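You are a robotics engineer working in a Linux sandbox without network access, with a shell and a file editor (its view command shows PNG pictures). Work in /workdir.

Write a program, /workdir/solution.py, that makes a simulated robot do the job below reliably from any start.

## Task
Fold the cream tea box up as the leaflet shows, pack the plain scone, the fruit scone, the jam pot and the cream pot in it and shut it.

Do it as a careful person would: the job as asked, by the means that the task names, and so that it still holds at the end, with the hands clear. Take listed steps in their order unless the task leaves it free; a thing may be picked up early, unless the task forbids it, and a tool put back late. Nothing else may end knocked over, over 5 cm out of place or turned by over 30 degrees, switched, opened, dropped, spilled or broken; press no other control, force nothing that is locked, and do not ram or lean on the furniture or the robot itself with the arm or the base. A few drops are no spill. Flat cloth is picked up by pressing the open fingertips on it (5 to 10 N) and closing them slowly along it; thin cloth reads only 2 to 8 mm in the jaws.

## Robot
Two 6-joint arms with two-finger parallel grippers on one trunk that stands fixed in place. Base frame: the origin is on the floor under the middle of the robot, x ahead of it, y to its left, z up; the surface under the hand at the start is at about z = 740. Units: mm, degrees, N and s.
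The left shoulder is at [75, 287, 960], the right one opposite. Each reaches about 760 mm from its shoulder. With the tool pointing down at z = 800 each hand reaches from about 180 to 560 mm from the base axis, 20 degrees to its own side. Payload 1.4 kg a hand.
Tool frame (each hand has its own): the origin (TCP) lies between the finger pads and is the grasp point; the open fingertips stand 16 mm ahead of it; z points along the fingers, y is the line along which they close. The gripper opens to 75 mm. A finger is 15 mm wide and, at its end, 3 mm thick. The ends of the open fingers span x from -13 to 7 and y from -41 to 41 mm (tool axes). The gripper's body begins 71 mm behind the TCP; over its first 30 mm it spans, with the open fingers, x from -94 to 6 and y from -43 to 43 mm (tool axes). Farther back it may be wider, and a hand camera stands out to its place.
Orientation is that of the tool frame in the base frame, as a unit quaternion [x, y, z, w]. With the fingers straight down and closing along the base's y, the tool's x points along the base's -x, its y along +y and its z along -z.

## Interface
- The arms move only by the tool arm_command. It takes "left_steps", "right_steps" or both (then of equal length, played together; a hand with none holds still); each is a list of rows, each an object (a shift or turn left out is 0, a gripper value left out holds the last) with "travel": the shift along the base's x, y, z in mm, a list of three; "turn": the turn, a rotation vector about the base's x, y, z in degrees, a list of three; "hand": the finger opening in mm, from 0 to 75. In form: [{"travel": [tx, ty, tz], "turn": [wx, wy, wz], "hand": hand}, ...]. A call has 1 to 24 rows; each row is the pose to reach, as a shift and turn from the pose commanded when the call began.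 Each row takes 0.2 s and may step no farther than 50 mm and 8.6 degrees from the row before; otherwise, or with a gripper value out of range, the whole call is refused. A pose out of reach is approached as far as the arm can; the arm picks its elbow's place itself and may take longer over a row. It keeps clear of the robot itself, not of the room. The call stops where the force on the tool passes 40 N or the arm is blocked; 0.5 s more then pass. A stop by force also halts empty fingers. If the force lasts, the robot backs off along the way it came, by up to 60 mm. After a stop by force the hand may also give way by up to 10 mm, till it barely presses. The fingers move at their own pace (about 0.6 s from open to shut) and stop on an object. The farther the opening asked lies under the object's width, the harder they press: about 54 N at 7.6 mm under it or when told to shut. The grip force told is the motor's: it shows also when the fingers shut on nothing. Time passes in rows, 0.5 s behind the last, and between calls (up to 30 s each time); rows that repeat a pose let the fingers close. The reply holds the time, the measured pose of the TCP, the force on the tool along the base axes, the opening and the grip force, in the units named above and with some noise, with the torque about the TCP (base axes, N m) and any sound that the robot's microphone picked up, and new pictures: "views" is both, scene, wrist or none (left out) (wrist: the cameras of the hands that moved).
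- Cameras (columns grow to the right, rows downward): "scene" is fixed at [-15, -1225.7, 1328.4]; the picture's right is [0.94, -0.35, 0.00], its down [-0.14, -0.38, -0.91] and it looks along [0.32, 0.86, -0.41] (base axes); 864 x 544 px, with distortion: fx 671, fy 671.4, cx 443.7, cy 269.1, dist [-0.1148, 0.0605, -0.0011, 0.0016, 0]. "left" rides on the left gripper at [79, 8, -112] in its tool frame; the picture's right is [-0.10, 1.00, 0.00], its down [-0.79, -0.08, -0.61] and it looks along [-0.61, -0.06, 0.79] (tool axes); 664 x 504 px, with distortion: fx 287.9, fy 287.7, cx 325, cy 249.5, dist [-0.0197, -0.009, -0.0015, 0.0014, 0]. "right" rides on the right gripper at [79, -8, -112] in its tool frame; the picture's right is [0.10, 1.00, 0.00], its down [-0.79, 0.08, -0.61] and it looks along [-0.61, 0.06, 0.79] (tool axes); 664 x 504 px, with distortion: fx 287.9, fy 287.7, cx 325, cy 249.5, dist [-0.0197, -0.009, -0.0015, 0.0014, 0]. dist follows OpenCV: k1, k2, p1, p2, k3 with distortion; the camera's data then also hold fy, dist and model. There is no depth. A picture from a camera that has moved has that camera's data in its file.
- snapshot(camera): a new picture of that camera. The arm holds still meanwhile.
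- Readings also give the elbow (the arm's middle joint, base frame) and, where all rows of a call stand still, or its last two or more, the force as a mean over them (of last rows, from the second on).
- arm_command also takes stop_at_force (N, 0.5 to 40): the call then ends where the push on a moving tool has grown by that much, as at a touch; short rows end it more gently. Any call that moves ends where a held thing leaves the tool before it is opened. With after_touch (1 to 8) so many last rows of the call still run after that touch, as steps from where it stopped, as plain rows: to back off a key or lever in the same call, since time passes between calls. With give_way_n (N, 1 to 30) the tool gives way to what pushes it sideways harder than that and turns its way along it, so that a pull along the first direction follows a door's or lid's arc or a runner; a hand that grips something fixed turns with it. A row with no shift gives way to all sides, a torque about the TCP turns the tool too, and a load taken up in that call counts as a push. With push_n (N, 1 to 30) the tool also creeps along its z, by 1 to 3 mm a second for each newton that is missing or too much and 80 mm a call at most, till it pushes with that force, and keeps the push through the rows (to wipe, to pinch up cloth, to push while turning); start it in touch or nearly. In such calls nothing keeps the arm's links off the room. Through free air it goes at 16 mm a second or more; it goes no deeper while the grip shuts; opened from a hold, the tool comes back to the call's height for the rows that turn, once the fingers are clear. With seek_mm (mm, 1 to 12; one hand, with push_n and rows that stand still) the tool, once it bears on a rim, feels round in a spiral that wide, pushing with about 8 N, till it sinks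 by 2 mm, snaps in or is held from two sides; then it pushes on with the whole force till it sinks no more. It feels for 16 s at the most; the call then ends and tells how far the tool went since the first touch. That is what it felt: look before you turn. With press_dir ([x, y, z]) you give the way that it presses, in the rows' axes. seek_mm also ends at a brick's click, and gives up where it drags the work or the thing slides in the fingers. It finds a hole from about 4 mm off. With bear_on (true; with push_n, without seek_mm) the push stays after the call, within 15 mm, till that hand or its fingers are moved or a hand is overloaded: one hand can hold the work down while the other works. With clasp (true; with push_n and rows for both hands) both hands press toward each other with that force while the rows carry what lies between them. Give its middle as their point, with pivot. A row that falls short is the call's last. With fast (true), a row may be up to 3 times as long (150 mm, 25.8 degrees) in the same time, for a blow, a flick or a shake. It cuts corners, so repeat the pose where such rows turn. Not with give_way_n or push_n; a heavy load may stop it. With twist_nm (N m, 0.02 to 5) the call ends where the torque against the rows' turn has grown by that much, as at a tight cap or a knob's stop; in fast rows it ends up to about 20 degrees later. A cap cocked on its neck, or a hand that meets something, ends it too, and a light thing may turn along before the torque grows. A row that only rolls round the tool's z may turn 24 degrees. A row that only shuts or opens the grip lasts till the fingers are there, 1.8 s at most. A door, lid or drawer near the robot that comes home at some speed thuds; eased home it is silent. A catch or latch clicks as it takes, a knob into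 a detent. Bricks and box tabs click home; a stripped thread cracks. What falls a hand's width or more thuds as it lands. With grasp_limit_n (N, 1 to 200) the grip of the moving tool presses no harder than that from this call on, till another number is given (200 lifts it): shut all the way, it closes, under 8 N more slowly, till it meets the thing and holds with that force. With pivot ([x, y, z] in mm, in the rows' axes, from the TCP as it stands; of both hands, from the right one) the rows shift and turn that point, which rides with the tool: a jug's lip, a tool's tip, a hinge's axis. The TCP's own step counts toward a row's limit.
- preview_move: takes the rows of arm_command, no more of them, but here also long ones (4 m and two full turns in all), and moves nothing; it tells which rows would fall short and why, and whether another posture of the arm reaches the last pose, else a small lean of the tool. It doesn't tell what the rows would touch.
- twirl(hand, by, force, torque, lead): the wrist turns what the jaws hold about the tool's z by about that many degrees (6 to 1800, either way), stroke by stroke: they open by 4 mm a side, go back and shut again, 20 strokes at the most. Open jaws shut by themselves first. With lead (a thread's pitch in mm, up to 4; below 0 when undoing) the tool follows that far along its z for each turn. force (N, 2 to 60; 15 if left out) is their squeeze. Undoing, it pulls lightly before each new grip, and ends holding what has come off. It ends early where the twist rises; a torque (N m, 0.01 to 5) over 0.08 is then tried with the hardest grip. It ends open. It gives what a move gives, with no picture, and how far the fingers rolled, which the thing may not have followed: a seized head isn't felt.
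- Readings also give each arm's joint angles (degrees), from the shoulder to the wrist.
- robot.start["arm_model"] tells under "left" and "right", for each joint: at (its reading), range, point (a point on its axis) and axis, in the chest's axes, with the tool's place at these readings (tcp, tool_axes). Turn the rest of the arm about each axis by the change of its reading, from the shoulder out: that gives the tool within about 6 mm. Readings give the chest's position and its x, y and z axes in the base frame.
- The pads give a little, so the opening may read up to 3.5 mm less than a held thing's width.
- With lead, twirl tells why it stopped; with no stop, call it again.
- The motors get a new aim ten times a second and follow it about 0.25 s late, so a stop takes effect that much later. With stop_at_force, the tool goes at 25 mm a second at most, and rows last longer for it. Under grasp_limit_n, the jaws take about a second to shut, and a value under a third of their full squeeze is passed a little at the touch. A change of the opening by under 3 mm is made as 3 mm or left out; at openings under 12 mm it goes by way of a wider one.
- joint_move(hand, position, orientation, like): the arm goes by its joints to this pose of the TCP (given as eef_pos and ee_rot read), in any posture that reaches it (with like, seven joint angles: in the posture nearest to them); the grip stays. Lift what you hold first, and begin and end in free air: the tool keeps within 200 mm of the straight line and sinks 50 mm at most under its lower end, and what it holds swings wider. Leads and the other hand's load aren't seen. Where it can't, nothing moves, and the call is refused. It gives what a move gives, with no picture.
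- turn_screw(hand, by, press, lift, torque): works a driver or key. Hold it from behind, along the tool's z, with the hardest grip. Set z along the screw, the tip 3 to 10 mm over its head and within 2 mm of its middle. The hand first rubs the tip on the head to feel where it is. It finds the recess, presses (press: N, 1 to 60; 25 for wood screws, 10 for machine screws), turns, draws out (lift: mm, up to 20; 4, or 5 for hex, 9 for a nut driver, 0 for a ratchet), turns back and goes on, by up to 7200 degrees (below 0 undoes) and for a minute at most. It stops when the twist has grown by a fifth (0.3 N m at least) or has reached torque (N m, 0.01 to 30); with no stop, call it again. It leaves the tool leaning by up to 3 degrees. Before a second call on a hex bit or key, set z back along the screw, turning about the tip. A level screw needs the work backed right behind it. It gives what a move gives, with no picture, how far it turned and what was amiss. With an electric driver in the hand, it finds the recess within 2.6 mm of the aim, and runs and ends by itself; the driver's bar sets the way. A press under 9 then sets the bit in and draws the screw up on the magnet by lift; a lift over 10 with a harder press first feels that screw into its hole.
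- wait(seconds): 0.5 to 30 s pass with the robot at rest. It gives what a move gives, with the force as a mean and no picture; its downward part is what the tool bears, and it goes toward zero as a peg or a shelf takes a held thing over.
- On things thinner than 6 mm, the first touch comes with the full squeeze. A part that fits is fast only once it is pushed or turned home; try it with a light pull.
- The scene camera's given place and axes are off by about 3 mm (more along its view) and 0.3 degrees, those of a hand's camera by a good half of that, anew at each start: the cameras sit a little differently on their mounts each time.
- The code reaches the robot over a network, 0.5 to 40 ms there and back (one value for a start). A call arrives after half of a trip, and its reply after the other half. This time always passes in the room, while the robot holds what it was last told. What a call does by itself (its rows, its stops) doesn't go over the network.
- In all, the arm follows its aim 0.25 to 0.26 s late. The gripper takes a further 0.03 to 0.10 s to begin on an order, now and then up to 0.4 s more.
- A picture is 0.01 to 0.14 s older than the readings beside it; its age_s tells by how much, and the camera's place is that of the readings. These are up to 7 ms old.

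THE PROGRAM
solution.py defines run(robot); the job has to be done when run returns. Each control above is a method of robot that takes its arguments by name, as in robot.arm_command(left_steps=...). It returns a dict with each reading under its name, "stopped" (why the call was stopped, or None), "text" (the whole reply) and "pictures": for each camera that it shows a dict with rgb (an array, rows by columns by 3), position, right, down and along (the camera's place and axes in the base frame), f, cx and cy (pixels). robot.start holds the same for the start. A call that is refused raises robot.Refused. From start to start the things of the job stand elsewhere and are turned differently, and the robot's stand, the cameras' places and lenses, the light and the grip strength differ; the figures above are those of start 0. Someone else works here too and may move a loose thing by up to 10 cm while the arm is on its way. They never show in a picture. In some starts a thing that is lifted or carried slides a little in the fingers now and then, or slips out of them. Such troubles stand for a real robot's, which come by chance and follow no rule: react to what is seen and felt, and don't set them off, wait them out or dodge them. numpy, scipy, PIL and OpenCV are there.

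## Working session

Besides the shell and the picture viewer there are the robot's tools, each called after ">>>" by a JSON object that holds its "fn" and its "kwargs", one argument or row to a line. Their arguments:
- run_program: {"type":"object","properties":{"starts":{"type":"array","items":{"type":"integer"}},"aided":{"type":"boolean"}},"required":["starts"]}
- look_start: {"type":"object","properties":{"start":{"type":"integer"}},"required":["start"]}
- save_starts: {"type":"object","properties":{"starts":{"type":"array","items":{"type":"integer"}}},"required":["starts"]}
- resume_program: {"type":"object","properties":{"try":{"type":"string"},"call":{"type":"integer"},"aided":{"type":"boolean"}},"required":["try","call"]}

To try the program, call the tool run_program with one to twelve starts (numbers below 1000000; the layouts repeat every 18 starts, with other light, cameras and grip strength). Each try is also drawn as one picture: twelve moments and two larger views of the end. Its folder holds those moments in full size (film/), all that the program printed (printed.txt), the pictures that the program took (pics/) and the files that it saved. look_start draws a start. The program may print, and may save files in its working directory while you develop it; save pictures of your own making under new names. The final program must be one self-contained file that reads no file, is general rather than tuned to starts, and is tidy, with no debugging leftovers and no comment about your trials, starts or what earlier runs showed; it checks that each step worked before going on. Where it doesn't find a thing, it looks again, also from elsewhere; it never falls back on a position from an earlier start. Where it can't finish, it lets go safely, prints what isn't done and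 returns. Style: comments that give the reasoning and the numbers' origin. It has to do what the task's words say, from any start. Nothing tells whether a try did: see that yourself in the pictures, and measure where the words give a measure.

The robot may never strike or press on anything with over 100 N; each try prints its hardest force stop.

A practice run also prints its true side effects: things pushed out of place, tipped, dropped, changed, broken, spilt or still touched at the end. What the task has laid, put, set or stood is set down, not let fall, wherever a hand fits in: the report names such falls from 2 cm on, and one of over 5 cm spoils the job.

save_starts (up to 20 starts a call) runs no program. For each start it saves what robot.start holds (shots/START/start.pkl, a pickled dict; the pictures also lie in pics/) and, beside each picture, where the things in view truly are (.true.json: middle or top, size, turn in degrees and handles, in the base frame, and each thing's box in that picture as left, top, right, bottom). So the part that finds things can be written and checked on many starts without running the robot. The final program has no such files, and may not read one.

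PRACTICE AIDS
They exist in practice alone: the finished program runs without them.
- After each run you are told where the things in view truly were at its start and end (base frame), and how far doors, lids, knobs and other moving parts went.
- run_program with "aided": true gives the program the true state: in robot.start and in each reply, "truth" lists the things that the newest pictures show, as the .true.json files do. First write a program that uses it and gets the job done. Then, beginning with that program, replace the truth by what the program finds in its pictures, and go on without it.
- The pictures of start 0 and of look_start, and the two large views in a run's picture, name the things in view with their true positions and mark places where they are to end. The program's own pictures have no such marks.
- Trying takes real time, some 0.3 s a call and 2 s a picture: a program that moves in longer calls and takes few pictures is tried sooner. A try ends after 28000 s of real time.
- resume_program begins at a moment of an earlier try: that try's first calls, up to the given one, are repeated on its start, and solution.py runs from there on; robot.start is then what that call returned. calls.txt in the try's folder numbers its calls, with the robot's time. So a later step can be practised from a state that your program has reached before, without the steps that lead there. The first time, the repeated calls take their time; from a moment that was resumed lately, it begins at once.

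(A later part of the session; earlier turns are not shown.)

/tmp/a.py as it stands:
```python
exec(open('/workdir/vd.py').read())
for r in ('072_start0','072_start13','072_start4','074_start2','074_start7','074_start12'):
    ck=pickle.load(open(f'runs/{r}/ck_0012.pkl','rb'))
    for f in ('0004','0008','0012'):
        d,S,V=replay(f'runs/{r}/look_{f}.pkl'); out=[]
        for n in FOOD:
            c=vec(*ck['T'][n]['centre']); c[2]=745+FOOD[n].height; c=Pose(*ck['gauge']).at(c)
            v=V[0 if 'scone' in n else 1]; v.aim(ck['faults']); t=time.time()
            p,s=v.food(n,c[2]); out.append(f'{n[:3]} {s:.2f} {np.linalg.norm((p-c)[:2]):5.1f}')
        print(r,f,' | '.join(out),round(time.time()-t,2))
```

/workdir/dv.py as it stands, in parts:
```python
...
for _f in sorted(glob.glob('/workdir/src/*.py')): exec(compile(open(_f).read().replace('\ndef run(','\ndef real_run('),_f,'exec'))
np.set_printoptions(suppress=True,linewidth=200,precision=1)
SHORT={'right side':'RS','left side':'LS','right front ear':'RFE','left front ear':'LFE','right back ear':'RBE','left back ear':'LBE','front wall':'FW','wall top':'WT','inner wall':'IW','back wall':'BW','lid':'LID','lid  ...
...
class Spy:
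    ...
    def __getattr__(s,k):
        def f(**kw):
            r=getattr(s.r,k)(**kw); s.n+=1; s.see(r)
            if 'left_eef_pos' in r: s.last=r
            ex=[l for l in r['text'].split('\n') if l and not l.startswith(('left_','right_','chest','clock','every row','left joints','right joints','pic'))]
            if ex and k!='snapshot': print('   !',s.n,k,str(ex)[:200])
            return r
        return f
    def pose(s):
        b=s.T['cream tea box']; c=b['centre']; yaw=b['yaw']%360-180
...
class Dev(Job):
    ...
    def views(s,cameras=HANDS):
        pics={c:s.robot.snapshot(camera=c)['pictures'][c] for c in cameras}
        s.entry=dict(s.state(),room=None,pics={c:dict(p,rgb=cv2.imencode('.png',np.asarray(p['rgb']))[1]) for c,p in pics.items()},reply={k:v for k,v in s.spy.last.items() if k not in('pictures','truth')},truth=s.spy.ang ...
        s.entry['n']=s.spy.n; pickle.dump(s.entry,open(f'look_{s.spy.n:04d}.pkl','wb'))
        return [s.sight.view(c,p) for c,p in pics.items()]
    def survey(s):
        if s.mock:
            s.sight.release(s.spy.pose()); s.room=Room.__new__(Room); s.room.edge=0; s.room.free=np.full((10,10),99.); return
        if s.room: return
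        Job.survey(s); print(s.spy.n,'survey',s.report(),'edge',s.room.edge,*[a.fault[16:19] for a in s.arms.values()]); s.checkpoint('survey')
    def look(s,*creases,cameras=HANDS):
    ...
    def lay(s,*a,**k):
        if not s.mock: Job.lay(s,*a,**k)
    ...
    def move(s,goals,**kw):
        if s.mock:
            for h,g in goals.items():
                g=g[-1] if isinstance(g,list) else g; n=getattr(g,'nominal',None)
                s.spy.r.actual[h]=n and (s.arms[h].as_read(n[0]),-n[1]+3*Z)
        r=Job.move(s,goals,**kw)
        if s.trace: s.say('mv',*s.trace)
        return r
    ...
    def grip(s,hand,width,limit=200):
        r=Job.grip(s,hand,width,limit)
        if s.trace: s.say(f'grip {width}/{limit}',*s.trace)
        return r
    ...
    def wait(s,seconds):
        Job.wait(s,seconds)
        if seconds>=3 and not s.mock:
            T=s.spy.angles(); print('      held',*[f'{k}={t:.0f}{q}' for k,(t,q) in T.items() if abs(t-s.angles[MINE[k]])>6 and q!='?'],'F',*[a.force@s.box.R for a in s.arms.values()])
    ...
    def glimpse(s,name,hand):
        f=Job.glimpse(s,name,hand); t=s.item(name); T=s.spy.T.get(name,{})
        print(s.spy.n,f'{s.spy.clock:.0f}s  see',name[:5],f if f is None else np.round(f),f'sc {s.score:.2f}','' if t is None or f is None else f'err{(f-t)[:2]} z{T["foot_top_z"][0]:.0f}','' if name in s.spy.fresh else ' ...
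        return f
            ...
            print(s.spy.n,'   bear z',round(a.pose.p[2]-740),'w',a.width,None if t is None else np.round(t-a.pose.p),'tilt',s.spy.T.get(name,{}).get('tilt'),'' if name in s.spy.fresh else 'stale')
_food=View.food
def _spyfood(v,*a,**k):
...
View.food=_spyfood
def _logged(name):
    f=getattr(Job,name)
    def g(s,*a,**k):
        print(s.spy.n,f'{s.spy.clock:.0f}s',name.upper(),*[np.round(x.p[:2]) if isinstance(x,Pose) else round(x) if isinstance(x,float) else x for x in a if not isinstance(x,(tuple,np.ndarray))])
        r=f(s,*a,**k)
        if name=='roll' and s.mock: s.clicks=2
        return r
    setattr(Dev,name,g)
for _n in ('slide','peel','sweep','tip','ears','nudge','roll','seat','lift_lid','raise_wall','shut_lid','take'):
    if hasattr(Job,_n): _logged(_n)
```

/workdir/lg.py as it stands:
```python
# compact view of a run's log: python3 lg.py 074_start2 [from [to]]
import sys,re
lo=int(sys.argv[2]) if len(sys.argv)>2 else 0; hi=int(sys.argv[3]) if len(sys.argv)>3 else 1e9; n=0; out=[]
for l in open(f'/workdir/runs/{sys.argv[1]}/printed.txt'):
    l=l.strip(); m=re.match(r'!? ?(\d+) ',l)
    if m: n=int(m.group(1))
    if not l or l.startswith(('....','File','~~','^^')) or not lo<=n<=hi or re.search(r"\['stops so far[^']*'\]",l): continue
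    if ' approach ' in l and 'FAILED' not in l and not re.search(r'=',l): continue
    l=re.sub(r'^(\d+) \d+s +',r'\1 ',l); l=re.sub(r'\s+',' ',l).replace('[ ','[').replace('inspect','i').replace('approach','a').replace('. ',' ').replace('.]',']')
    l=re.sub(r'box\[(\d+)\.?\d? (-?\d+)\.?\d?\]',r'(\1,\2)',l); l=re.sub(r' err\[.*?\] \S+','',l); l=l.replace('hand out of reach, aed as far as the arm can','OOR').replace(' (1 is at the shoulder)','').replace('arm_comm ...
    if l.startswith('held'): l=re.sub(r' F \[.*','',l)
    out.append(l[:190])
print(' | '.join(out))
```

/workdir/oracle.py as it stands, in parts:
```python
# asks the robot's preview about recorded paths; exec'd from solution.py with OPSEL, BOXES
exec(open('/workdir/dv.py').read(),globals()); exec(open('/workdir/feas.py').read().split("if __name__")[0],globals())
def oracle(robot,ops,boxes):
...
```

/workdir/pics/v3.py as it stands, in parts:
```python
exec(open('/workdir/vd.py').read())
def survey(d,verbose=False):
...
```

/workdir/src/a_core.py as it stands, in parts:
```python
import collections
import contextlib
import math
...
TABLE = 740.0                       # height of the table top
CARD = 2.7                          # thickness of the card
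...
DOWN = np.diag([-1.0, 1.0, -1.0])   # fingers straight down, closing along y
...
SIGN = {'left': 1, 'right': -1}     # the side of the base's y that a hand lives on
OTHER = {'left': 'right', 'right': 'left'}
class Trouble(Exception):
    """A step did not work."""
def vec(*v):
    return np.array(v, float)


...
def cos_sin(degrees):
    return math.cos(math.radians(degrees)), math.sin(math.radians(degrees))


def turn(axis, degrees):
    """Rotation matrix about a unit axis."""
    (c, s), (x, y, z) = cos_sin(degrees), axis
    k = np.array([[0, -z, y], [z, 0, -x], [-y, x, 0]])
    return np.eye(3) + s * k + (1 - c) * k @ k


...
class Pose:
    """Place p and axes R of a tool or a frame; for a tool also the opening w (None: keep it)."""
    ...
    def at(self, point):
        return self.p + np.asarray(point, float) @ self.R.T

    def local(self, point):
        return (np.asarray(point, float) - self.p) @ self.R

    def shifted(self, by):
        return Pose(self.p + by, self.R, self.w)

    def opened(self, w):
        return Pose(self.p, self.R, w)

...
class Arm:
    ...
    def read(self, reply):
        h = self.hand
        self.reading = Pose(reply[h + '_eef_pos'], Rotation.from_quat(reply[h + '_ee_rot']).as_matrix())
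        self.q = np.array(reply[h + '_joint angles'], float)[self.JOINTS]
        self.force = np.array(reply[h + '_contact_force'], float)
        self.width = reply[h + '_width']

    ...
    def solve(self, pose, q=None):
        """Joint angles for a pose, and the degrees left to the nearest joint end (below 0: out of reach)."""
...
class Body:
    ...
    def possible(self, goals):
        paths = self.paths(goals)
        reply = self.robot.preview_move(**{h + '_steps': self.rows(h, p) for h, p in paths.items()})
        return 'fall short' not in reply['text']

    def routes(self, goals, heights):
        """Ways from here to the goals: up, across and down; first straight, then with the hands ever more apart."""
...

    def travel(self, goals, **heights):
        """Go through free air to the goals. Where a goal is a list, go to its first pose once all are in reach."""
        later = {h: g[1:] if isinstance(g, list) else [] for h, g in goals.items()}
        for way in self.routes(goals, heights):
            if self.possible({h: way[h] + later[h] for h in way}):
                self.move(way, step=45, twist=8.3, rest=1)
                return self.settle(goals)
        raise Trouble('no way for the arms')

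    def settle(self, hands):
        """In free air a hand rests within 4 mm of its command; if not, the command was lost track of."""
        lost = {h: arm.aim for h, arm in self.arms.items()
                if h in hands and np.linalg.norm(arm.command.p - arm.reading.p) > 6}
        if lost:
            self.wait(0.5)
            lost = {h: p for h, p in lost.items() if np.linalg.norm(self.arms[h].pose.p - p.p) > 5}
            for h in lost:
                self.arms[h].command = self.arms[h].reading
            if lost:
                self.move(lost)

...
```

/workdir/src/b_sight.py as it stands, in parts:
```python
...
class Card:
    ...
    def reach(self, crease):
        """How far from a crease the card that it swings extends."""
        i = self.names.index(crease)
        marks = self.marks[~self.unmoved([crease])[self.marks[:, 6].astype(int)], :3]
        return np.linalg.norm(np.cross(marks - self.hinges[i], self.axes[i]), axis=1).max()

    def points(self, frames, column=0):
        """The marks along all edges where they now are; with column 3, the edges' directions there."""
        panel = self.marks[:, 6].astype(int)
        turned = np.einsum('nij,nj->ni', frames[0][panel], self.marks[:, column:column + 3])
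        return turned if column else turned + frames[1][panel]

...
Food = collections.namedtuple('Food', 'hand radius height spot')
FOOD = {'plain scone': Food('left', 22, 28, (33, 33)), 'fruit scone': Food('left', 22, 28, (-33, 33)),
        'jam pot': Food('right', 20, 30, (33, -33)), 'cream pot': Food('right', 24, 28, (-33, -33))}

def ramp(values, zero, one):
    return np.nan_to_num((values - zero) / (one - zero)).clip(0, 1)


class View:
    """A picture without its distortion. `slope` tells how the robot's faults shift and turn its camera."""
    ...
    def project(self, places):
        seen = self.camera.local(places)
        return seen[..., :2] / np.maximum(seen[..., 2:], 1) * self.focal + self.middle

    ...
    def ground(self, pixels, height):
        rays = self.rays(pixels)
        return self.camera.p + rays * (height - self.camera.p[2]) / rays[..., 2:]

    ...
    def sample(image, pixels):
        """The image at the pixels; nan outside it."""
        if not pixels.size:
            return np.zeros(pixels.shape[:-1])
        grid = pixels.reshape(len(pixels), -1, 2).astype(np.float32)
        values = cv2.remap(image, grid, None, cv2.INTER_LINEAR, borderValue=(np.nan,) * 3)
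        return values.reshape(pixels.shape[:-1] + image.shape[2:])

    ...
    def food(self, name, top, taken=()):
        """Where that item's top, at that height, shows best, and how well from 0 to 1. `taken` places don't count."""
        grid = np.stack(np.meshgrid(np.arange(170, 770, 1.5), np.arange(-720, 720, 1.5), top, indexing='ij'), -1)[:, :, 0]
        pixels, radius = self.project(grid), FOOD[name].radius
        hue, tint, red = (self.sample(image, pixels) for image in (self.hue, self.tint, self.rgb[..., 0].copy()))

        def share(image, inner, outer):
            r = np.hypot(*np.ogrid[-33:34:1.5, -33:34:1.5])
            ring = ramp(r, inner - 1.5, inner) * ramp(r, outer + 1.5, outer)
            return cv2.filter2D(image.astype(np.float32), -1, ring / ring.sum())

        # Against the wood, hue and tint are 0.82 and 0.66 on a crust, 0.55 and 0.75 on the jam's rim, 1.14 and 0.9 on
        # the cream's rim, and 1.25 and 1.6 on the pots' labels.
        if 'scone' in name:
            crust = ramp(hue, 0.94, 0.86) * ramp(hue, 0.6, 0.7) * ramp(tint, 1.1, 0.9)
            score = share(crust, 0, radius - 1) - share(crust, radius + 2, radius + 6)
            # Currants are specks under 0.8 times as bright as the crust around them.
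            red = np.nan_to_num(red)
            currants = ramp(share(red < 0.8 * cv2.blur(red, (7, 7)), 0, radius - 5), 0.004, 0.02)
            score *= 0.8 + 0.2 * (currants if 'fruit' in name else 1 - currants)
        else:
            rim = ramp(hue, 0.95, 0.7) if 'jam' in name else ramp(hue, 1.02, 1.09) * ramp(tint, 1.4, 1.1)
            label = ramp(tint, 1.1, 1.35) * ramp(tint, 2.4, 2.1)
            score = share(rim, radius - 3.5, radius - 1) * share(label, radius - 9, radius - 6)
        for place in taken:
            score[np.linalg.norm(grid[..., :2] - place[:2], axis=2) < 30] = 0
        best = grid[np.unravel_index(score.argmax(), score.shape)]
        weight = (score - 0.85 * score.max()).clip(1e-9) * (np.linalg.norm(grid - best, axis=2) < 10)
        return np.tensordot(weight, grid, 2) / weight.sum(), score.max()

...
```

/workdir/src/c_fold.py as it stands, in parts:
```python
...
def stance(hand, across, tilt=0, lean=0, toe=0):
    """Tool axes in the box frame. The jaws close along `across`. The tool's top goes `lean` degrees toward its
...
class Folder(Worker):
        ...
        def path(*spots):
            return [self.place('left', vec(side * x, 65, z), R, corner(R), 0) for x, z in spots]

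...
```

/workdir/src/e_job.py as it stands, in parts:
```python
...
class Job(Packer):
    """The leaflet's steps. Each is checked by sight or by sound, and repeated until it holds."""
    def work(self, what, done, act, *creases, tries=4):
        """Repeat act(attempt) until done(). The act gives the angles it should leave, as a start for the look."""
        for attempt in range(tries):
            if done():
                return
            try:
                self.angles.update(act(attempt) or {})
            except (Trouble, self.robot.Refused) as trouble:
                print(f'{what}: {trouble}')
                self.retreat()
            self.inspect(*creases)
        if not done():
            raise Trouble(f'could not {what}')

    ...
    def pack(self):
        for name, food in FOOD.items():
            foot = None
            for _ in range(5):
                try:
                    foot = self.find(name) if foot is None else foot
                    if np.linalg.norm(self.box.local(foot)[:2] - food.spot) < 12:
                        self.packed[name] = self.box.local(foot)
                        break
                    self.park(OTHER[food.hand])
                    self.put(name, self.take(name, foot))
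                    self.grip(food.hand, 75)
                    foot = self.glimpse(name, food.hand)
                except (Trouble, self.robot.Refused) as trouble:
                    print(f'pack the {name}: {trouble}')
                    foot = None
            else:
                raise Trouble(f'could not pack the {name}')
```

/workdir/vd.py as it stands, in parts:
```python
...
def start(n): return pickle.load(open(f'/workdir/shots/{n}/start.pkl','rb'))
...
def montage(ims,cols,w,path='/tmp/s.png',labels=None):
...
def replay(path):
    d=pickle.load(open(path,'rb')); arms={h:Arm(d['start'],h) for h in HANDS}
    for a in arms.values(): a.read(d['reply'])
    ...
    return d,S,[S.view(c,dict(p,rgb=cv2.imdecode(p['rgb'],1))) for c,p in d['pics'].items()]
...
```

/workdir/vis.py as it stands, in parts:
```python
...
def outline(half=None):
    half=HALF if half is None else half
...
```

View /tmp/s.png

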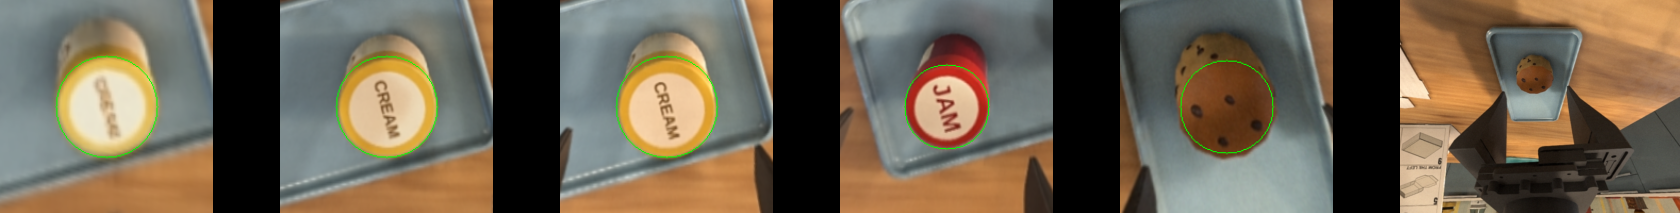

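```bash
cd /workdir; python3 - <<'E'
p='src/b_sight.py'; s=open(p).read()
s=s.replace("Food('left', 22, 28,","Food('left', 23, 26,")
s=s.replace("ramp(hue, 1.02, 1.09) * ramp(tint, 1.4, 1.1)","ramp(hue, 0.9, 1) * ramp(tint, 1.4, 1.1)")
s=s.replace("share(rim, radius - 3.5, radius - 1) * share(label, radius - 9, radius - 6)","share(rim, radius - 4, radius - 1.5) * share(label, radius - 9, radius - 7)")
s=s.replace("1.14 and 0.9 on","1.1 and 0.8 on")
open(p,'w').write(s)
p='src/a_core.py'; s=open(p).read()
a=s.index("    def travel(self"); b=s.index("    def settle(self")
s=s[:a]+'''    def route(self, goals, heights):
        """A way that the arms can go, or None. Where a goal is a list, the way to its first pose, if all are in reach."""
        later = {h: g[1:] if isinstance(g, list) else [] for h, g in goals.items()}
        return next((way for way in self.routes(goals, heights) if self.possible({h: way[h] + later[h] for h in way})), None)

    def travel(self, goals, **heights):
        """Go through free air to the goals, with each hand's fingertips at least at its height."""
        way = self.route(goals, heights)
        if not way:
            raise Trouble('no way for the arms')
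        self.move(way, step=45, twist=8.3, rest=1)
        self.settle(goals)

'''+s[b:]
open(p,'w').write(s)
E
cat > src/d_pack.py <<'E'


# ---------------------------------------------------------------- packing

class Packer(Folder):
    """Finds the food and sets it into the box. An item's place is the middle of its foot, in the base frame."""

    TRAY = 5        # height of a tray's floor
    GRIP = 21       # height of the grasp point over an item's foot, which leaves the fingertips 3 mm off the floor

    def __init__(self, robot):
        super().__init__(robot)
        self.packed = {}    # where each item stands, in the frame of the box

    def facing(self, hand, place, lean, swing=0):
        """Tool axes for reaching straight out from the shoulder to a place, then swung about the vertical."""
        x, y, _ = place - self.arms[hand].points[0]
        return turn(Z, math.degrees(math.atan2(y, x)) + swing) @ stance(hand, Y, 0, lean)

    def headroom(self, start, end):
        """The height at which a fingertip clears the card on the straight way between two places."""
        card, way = self.box.at(self.outline()), np.linspace(start, end, 20)
        near = np.linalg.norm(card[:, None, :2] - way[:, :2], axis=2).min(1) < 75
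        return max(self.SAFE, card[near, 2].max(initial=0) + 22)

    def go(self, hand, pose):
        self.travel({hand: pose}, **{hand: self.headroom(self.arms[hand].pose.p, pose.p)})

    def park(self, hand):
        """Take a hand out of the other's way, to where it looks at the box."""
        if SIGN[hand] * self.arms[hand].pose.p[1] < 280:
            self.go(hand, Pose((330, 290 * SIGN[hand], TABLE + 235), turn(Z, -15 * SIGN[hand]) @ DOWN, 75))

    def glimpse(self, name, hand):
        """The item's place as this hand's camera sees it (None if it doesn't), and how well it matches."""
        view, height = self.views([hand])[0], FOOD[name].height
        taken = [self.box.at(spot) for other, spot in self.packed.items() if other != name]
        top, match = view.food(name, TABLE + CARD + height, taken)
        around = view.project(top + [40 * vec(*cos_sin(a), 0) - height * Z for a in range(0, 360, 15)])
        floor = TABLE + (self.TRAY if np.mean(view.sample(view.tint, around) > 2.1) > 0.2 else
                         CARD if np.abs(self.box.local(top)[:2]).max() < 84 else 0)
        return view.ground(view.project(top), floor + height) - height * Z if match > 0.5 else None, match

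    def find(self, name):
        """Look the item's side of the table over, from near to far, then the box, then the other side."""
        sightings = []
        for hand in FOOD[name].hand, OTHER[FOOD[name].hand]:
            self.park(OTHER[hand])
            for x, y, lean in (330, 390, 15), (370, 380, 30), (300, 330, 0), (320, 150, 5):
                place = vec(x, y * SIGN[hand], TABLE + 235)
                self.go(hand, Pose(place, self.facing(hand, place, lean), 75))
                sightings.append(self.glimpse(name, hand))
                # The other kind of scone matches by 0.8 at the most.
                if sightings[-1][1] > (0.85 if 'scone' in name else 0.6):
                    break
            foot = max(sightings, key=lambda sighting: sighting[1])[0]
            if foot is not None:
                return foot
        raise Trouble(f'the {name} is not to be seen')

    def carriage(self, name, start, R):
        """Poses that take an item from just over its place to just over its spot, where the tool has the axes R."""
        end = self.place(FOOD[name].hand, vec(*FOOD[name].spot, 54 + self.GRIP), R, np.zeros(3))
        way = [Pose((*start.p[:2], end.p[2]), start.R), end]
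        high = self.headroom(start.p, end.p) + 12 + self.extra * (FOOD[name].hand == 'right')
        if high > self.SAFE + 25:
            # The item stays low until it is behind the raised lid, and crosses that where the arm reaches highest.
            behind = Pose(self.box.at((0, self.outline()[:, 1].min() - 70, 54 + self.GRIP)), end.R)
            way[1:1] = [behind] + [p.shifted(Z * (high - p.p[2])) for p in (behind, end)]
        return way

    def choose(self, name, foot):
        """Tool axes for taking the item and for setting it down, with one lean, that keep the whole way in reach."""
        hand = FOOD[name].hand
        arm, height = self.arms[hand], {hand: self.headroom(self.arms[hand].pose.p, foot)}
        # In the box the jaws close across the diagonal, or, under the lid, nearly along the sides.
        yaws = (-35, -55) if hand == 'left' else (10, 25)
        for swing, yaw, lean in itertools.product((0, 40, -40), yaws, (24, 15, 32, 7, 40)):
            taking, putting = self.facing(hand, foot, lean, swing), turn(Z, yaw) @ stance(hand, Y, 0, lean)
            way = [Pose(foot + (self.GRIP + z) * Z, taking) for z in (65, 0)]
            way += self.carriage(name, way[0], putting)
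            way.append(way[-1].shifted(-52 * Z))
            if min(arm.solve(pose)[1] for pose in way) > 7 and self.route({hand: way}, height):
                return taking, putting
        raise Trouble(f'the {name} is out of reach')

    def aim_at(self, name, foot):
        """Bring the open jaws down over the item, looking on the way, for it may be moved meanwhile."""
        hand = FOOD[name].hand
        for _ in range(4):
            taking, putting = self.choose(name, foot)
            for height in 65, 38:
                pose = Pose(foot + (self.GRIP + height) * Z, taking, 75)
                self.go(hand, pose) if height > 50 else self.move({hand: pose}, rest=2)
                expected, foot = foot, self.glimpse(name, hand)[0]
                if foot is None:
                    raise Trouble(f'the {name} has gone')
                if np.linalg.norm(foot - expected) > 25:
                    break
            else:
                return Pose(foot + self.GRIP * Z, taking), putting
        raise Trouble(f'the {name} does not stay put')

    def holds(self, name):
        return 1.5 * FOOD[name].radius < self.arms[FOOD[name].hand].width < 56

    def bear(self, name, poses, **options):
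        """Move the hand that holds the item, and see that it still does."""
        self.move({FOOD[name].hand: poses}, carrying=True, **options)
        if not self.holds(name):
            raise Trouble(f'the {name} is not in the hand')

    def set_down(self, name, pose):
        hand = FOOD[name].hand
        self.bear(name, pose.shifted(14 * Z), step=14)
        self.bear(name, pose.shifted(2 * Z), step=6, rest=2)
        self.grip(hand, self.arms[hand].width + 12)
        self.move({hand: [pose.shifted(35 * Z), pose.shifted(65 * Z).opened(75)]}, step=15, rest=2)

    def carry(self, name, foot):
        """Take the item to its spot in the box. If that fails with the item in hand, it is put back."""
        hand, arm = FOOD[name].hand, self.arms[FOOD[name].hand]
        self.park(OTHER[hand])
        grasp, putting = self.aim_at(name, foot)
        self.move({hand: [grasp.shifted(34 * Z), grasp]}, step=8, rest=1)
        # A scone dents from 7 N on.
        self.grip(hand, 0, 4 if 'scone' in name else 12)
        way = self.carriage(name, grasp, putting)
        try:
            self.bear(name, way[0], step=12)
            for pose in way[1:]:
                self.bear(name, pose, step=28, twist=6)
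            self.wait(0.5)
            self.look()
            end = self.carriage(name, grasp, putting)[-1]
            self.bear(name, end)
            self.set_down(name, end.shifted((CARD - 54) * Z))
        except Trouble:
            if self.holds(name):
                back = min(range(len(way)), key=lambda i: np.linalg.norm(way[i].p - arm.pose.p))
                self.bear(name, way[back::-1], step=20)
                self.set_down(name, grasp)
            raise

    extra = 0
E
sed -i 's/^import contextlib/import contextlib\nimport itertools/' src/a_core.py
python3 - <<'E'
p='/workdir/src/e_job.py'; s=open(p).read()
a=s.index("                    self.park(OTHER[food.hand])"); b=s.index("                except (Trouble, self.robot.Refused) as trouble:\n                    print(f'pack")
s=s[:a]+"                    self.carry(name, foot)\n                    foot = self.glimpse(name, food.hand)[0]\n"+s[b:]
open(p,'w').write(s)
p='/workdir/dv.py'; s=open(p).read()
s=s.replace("f=Job.glimpse(s,name,hand); t=","f,m=Job.glimpse(s,name,hand); t=").replace("        return f\n    def bear","        return f,m\n    def bear").replace("f'sc {s.score:.2f}'","f'{m:.2f}'")
a=s.index("_food=View.food"); b=s.index("def _logged")
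s=s[:a]+s[b:]
s=s.replace("'shut_lid','take'","'shut_lid','carry'")
s=s.replace("np.set_printoptions(","""import builtins
if 'MOCK' not in globals():
    _log=open('log.txt','w',buffering=1)
    def print(*a,**k): builtins.print(*a,**dict(k,file=_log))
def main(robot,f,state=None):
    d=Dev(robot,state)
    try: f(d); builtins.print('done')
    except Exception as e: traceback.print_exc(file=_log); builtins.print('FAILED',repr(e))
np.set_printoptions(""",1)
open(p,'w').write(s)
p='/workdir/lg.py'; s=open(p).read()
s=s.replace("open(f'/workdir/runs/{sys.argv[1]}/printed.txt')","open(f'/workdir/runs/{sys.argv[1]}/log.txt' if os.path.exists(f'/workdir/runs/{sys.argv[1]}/log.txt') else f'/workdir/runs/{sys.argv[1]}/printed.txt')").replace("import sys,re","import sys,re,os")
open(p,'w').write(s)
E
cat mock.py | tail -12
cat > solution.py <<'E'
def run(robot):
    exec(open('/workdir/dv.py').read(),globals())
    def f(d):
        d.survey(); d.lay((0,0))
        d.extra=140
        d.pack()
    main(robot,f)
E
cat > /tmp/b.py <<'E'
exec(open('/workdir/vd.py').read())
for f in sorted(glob.glob('runs/077_start109/look_00[2-8]*.pkl')):
    d,S,V=replay(f)
    if len(V)==1: print(f[-8:-4],*[f'{V[0].food(n,745+FOOD[n].height)[1]:.2f}' for n in FOOD],end=' | ')
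E
python3 /tmp/b.py
```

```text
        for h,(p,R) in s.P.items():
            F=[0,0,max(0,(740-(p+16*R[:,2])[2])*1.6)]
            if s.actual.get(h): a,F=s.actual[h]; p,R=a.p,a.R
            q=np.zeros(7); q[J]=coll.K[h].ik(p,R)[0]
            r.update({h+'_eef_pos':p,h+'_ee_rot':Rot.from_matrix(R).as_quat(),h+'_joint angles':q,h+'_width':s.w[h],h+'_torque':[0,0,0],h+'_contact_force':F,h+'_grip_force':0})
        return r
    def arm_command(s,**kw): b=s.play(kw,True); return s.reply(b and 'MOCK '+b)
    def preview_move(s,**kw): b=s.play(kw,False); return dict(text=b and 'would fall short '+b,stopped=None)
    def wait(s,seconds): s.t+=seconds; return s.reply()
    def snapshot(s,camera): return s.reply()
if __name__=='__main__':
    m=Mock([float(x) for x in sys.argv[1:4]] or (443,8,-3.4)); runpy.run_path('solution.py')['run'](m); print('worst',np.round(m.worst),'time',m.t)
0020 0.99 0.79 0.11 0.41 | 0022 0.97 0.78 0.11 0.39 | 0034 0.99 0.79 0.16 0.40 | 0037 0.77 0.96 0.13 0.43 | 0040 0.76 0.96 0.06 0.52 | 0042 0.76 0.95 0.05 0.42 | 0054 0.76 0.95 0.16 0.43 | 0059 0.27 0.23 0.70 0.89 | 0062 0.08 0.06 0.88 0.94 | 0064 0.06 0.04 0.86 0.94 | 0076 0.99 0.92 0.87 0.45 | 0079 0.25 0.22 0.05 0.87 | 0082 0.10 0.08 0.03 0.80 | 0084 0.08 0.07 0.03 0.76 | 0087 0.22 0.22 0.04 0.88 | 
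```

```bash
cd /workdir; python3 - <<'E'
p='src/b_sight.py'; s=open(p).read()
s=s.replace('''        def share(image, inner, outer):
            r = np.hypot(*np.ogrid[-33:34:1.5, -33:34:1.5])
            ring = ramp(r, inner - 1.5, inner) * ramp(r, outer + 1.5, outer)
''','''        def share(image, inner, outer, toward=(0, 0)):
            x, y = np.ogrid[-33:34:1.5, -33:34:1.5]
            r = np.hypot(x, y)
            ring = ramp(r, inner - 1.5, inner) * ramp(r, outer + 1.5, outer) * (x * toward[0] + y * toward[1] >= r * any(toward) / 2)
''')
s=s.replace("score = share(rim, radius - 4, radius - 1.5) * share(label, radius - 9, radius - 7)","""# A corner of the card on the wood has both colours too, but not all the way round.
            score = np.prod([share(rim, radius - 4, radius - 1.5, way) * share(label, radius - 9, radius - 7, way)
                             for way in ((1, 0), (0, 1), (-1, 0), (0, -1))], 0).clip(0) ** 0.25""")
open(p,'w').write(s)
E
python3 /tmp/b.py
```

```text
0020 0.99 0.79 0.01 0.37 | 0022 0.97 0.78 0.01 0.37 | 0034 0.99 0.79 0.03 0.34 | 0037 0.77 0.96 0.01 0.41 | 0040 0.76 0.96 0.02 0.51 | 0042 0.76 0.95 0.02 0.41 | 0054 0.76 0.95 0.06 0.40 | 0059 0.27 0.23 0.66 0.89 | 0062 0.08 0.06 0.88 0.94 | 0064 0.06 0.04 0.86 0.93 | 0076 0.99 0.92 0.86 0.37 | 0079 0.25 0.22 0.01 0.87 | 0082 0.10 0.08 0.00 0.80 | 0084 0.08 0.07 0.00 0.74 | 0087 0.22 0.22 0.01 0.88 | 
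```

```bash
cd /workdir; cat > /tmp/c.py <<'E'
exec(open('/workdir/vd.py').read())
ims=[]
for f in ('0020','0037','0040','0042','0054'):
    d,S,V=replay(f'runs/077_start109/look_{f}.pkl'); v=V[0]; p,s=v.food('cream pot',773)
    g=np.stack(np.meshgrid(np.arange(-50,50,.5),np.arange(-50,50,.5),0,indexing='ij'),-1)[:,:,0]; uv=v.project(p+g); print(p,v.project(p))
    a=np.nan_to_num(v.sample(v.rgb,uv)).clip(0,255).astype(np.uint8); cv2.circle(a,(100,100),48,(0,255,0),1); ims.append(a)
montage(ims,6,200)
E
python3 /tmp/c.py
```

```text
[644.1  601.59 773.  ] [426.79 315.22]
[524.87 578.23 773.  ] [409.25 231.84]
[768.17 404.59 773.  ] [263.38 359.63]
[539.55 315.73 773.  ] [179.62 311.56]
[ 598.62 -456.21  773.  ] [216.06 388.13]
```

View /tmp/s.png

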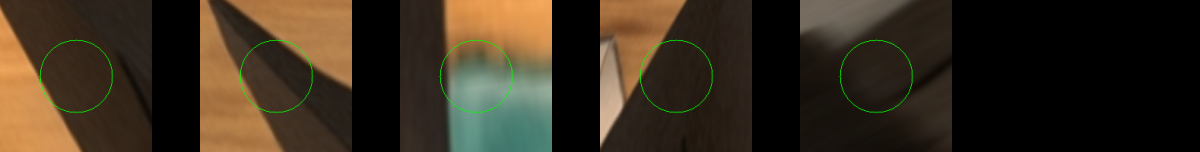

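```bash
cd /workdir; python3 - <<'E'
p='src/b_sight.py'; s=open(p).read()
a=s.index("            rim = ramp(hue, 0.95, 0.7)"); b=s.index("        for place in taken:")
s=s[:a]+'''            rim = ramp(hue, 0.95, 0.7) if 'jam' in name else ramp(hue, 0.88, 0.98)
            label = ramp(tint, 1.05, 1.35)
            # A corner of the card on the wood has both colours too, but not all the way round.
            score = np.prod([(share(rim * (1 - label), radius - 4, radius - 1.5, way) +
                              share(label * (tint < 2.3), radius - 9, radius - 7, way) - 1).clip(0)
                             for way in ((1, 0), (0, 1), (-1, 0), (0, -1))], 0) ** 0.25
'''+s[b:]
open(p,'w').write(s)
E
python3 /tmp/b.py; echo; python3 /tmp/a.py | cut -c1-16,48-
```

```text
0020 0.99 0.79 0.00 0.31 | 0022 0.97 0.78 0.00 0.31 | 0034 0.99 0.79 0.00 0.26 | 0037 0.77 0.96 0.00 0.34 | 0040 0.76 0.96 0.00 0.43 | 0042 0.76 0.95 0.00 0.30 | 0054 0.76 0.95 0.00 0.23 | 0059 0.27 0.23 0.62 0.85 | 0062 0.08 0.06 0.86 0.94 | 0064 0.06 0.04 0.84 0.93 | 0076 0.99 0.92 0.85 0.30 | 0079 0.25 0.22 0.00 0.84 | 0082 0.10 0.08 0.00 0.78 | 0084 0.08 0.07 0.00 0.72 | 0087 0.22 0.22 0.00 0.84 | 
072_start0 0004  | jam 0.67   4.7 | cre 0.19 384.4 0.18
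072_start0 0008  | jam 0.35   3.1 | cre 0.88   3.8 0.18
072_start0 0012  | jam 0.00 378.7 | cre 0.21 448.7 0.2
072_start13 00049 | jam 0.00 352.4 | cre 0.72   3.0 0.19
072_start13 00085 | jam 0.00 352.4 | cre 0.82   2.5 0.19
072_start13 00123 | jam 0.00 352.4 | cre 0.19 406.4 0.18
072_start4 0004  | jam 0.61   5.3 | cre 0.80   4.6 0.14
072_start4 0008  | jam 0.51   2.0 | cre 0.62   2.7 0.15
072_start4 0012  | jam 0.00 410.4 | cre 0.28 472.8 0.16
074_start2 0004  | jam 0.00 577.9 | cre 0.34 753.0 0.17
074_start2 0008  | jam 0.00 577.9 | cre 0.82   5.5 0.17
074_start2 0012  | jam 0.00 577.9 | cre 0.22 294.8 0.19
074_start7 0004  | jam 0.79   2.0 | cre 0.81   2.5 0.19
074_start7 0008  | jam 0.86   0.9 | cre 0.88   1.6 0.18
074_start7 0012  | jam 0.01 837.5 | cre 0.20 213.2 0.19
074_start12 00048 | jam 0.69   3.4 | cre 0.20 635.1 0.18
074_start12 00080 | jam 0.52   3.1 | cre 0.20 385.4 0.19
074_start12 00124 | jam 0.00 378.2 | cre 0.31 538.1 0.19
```

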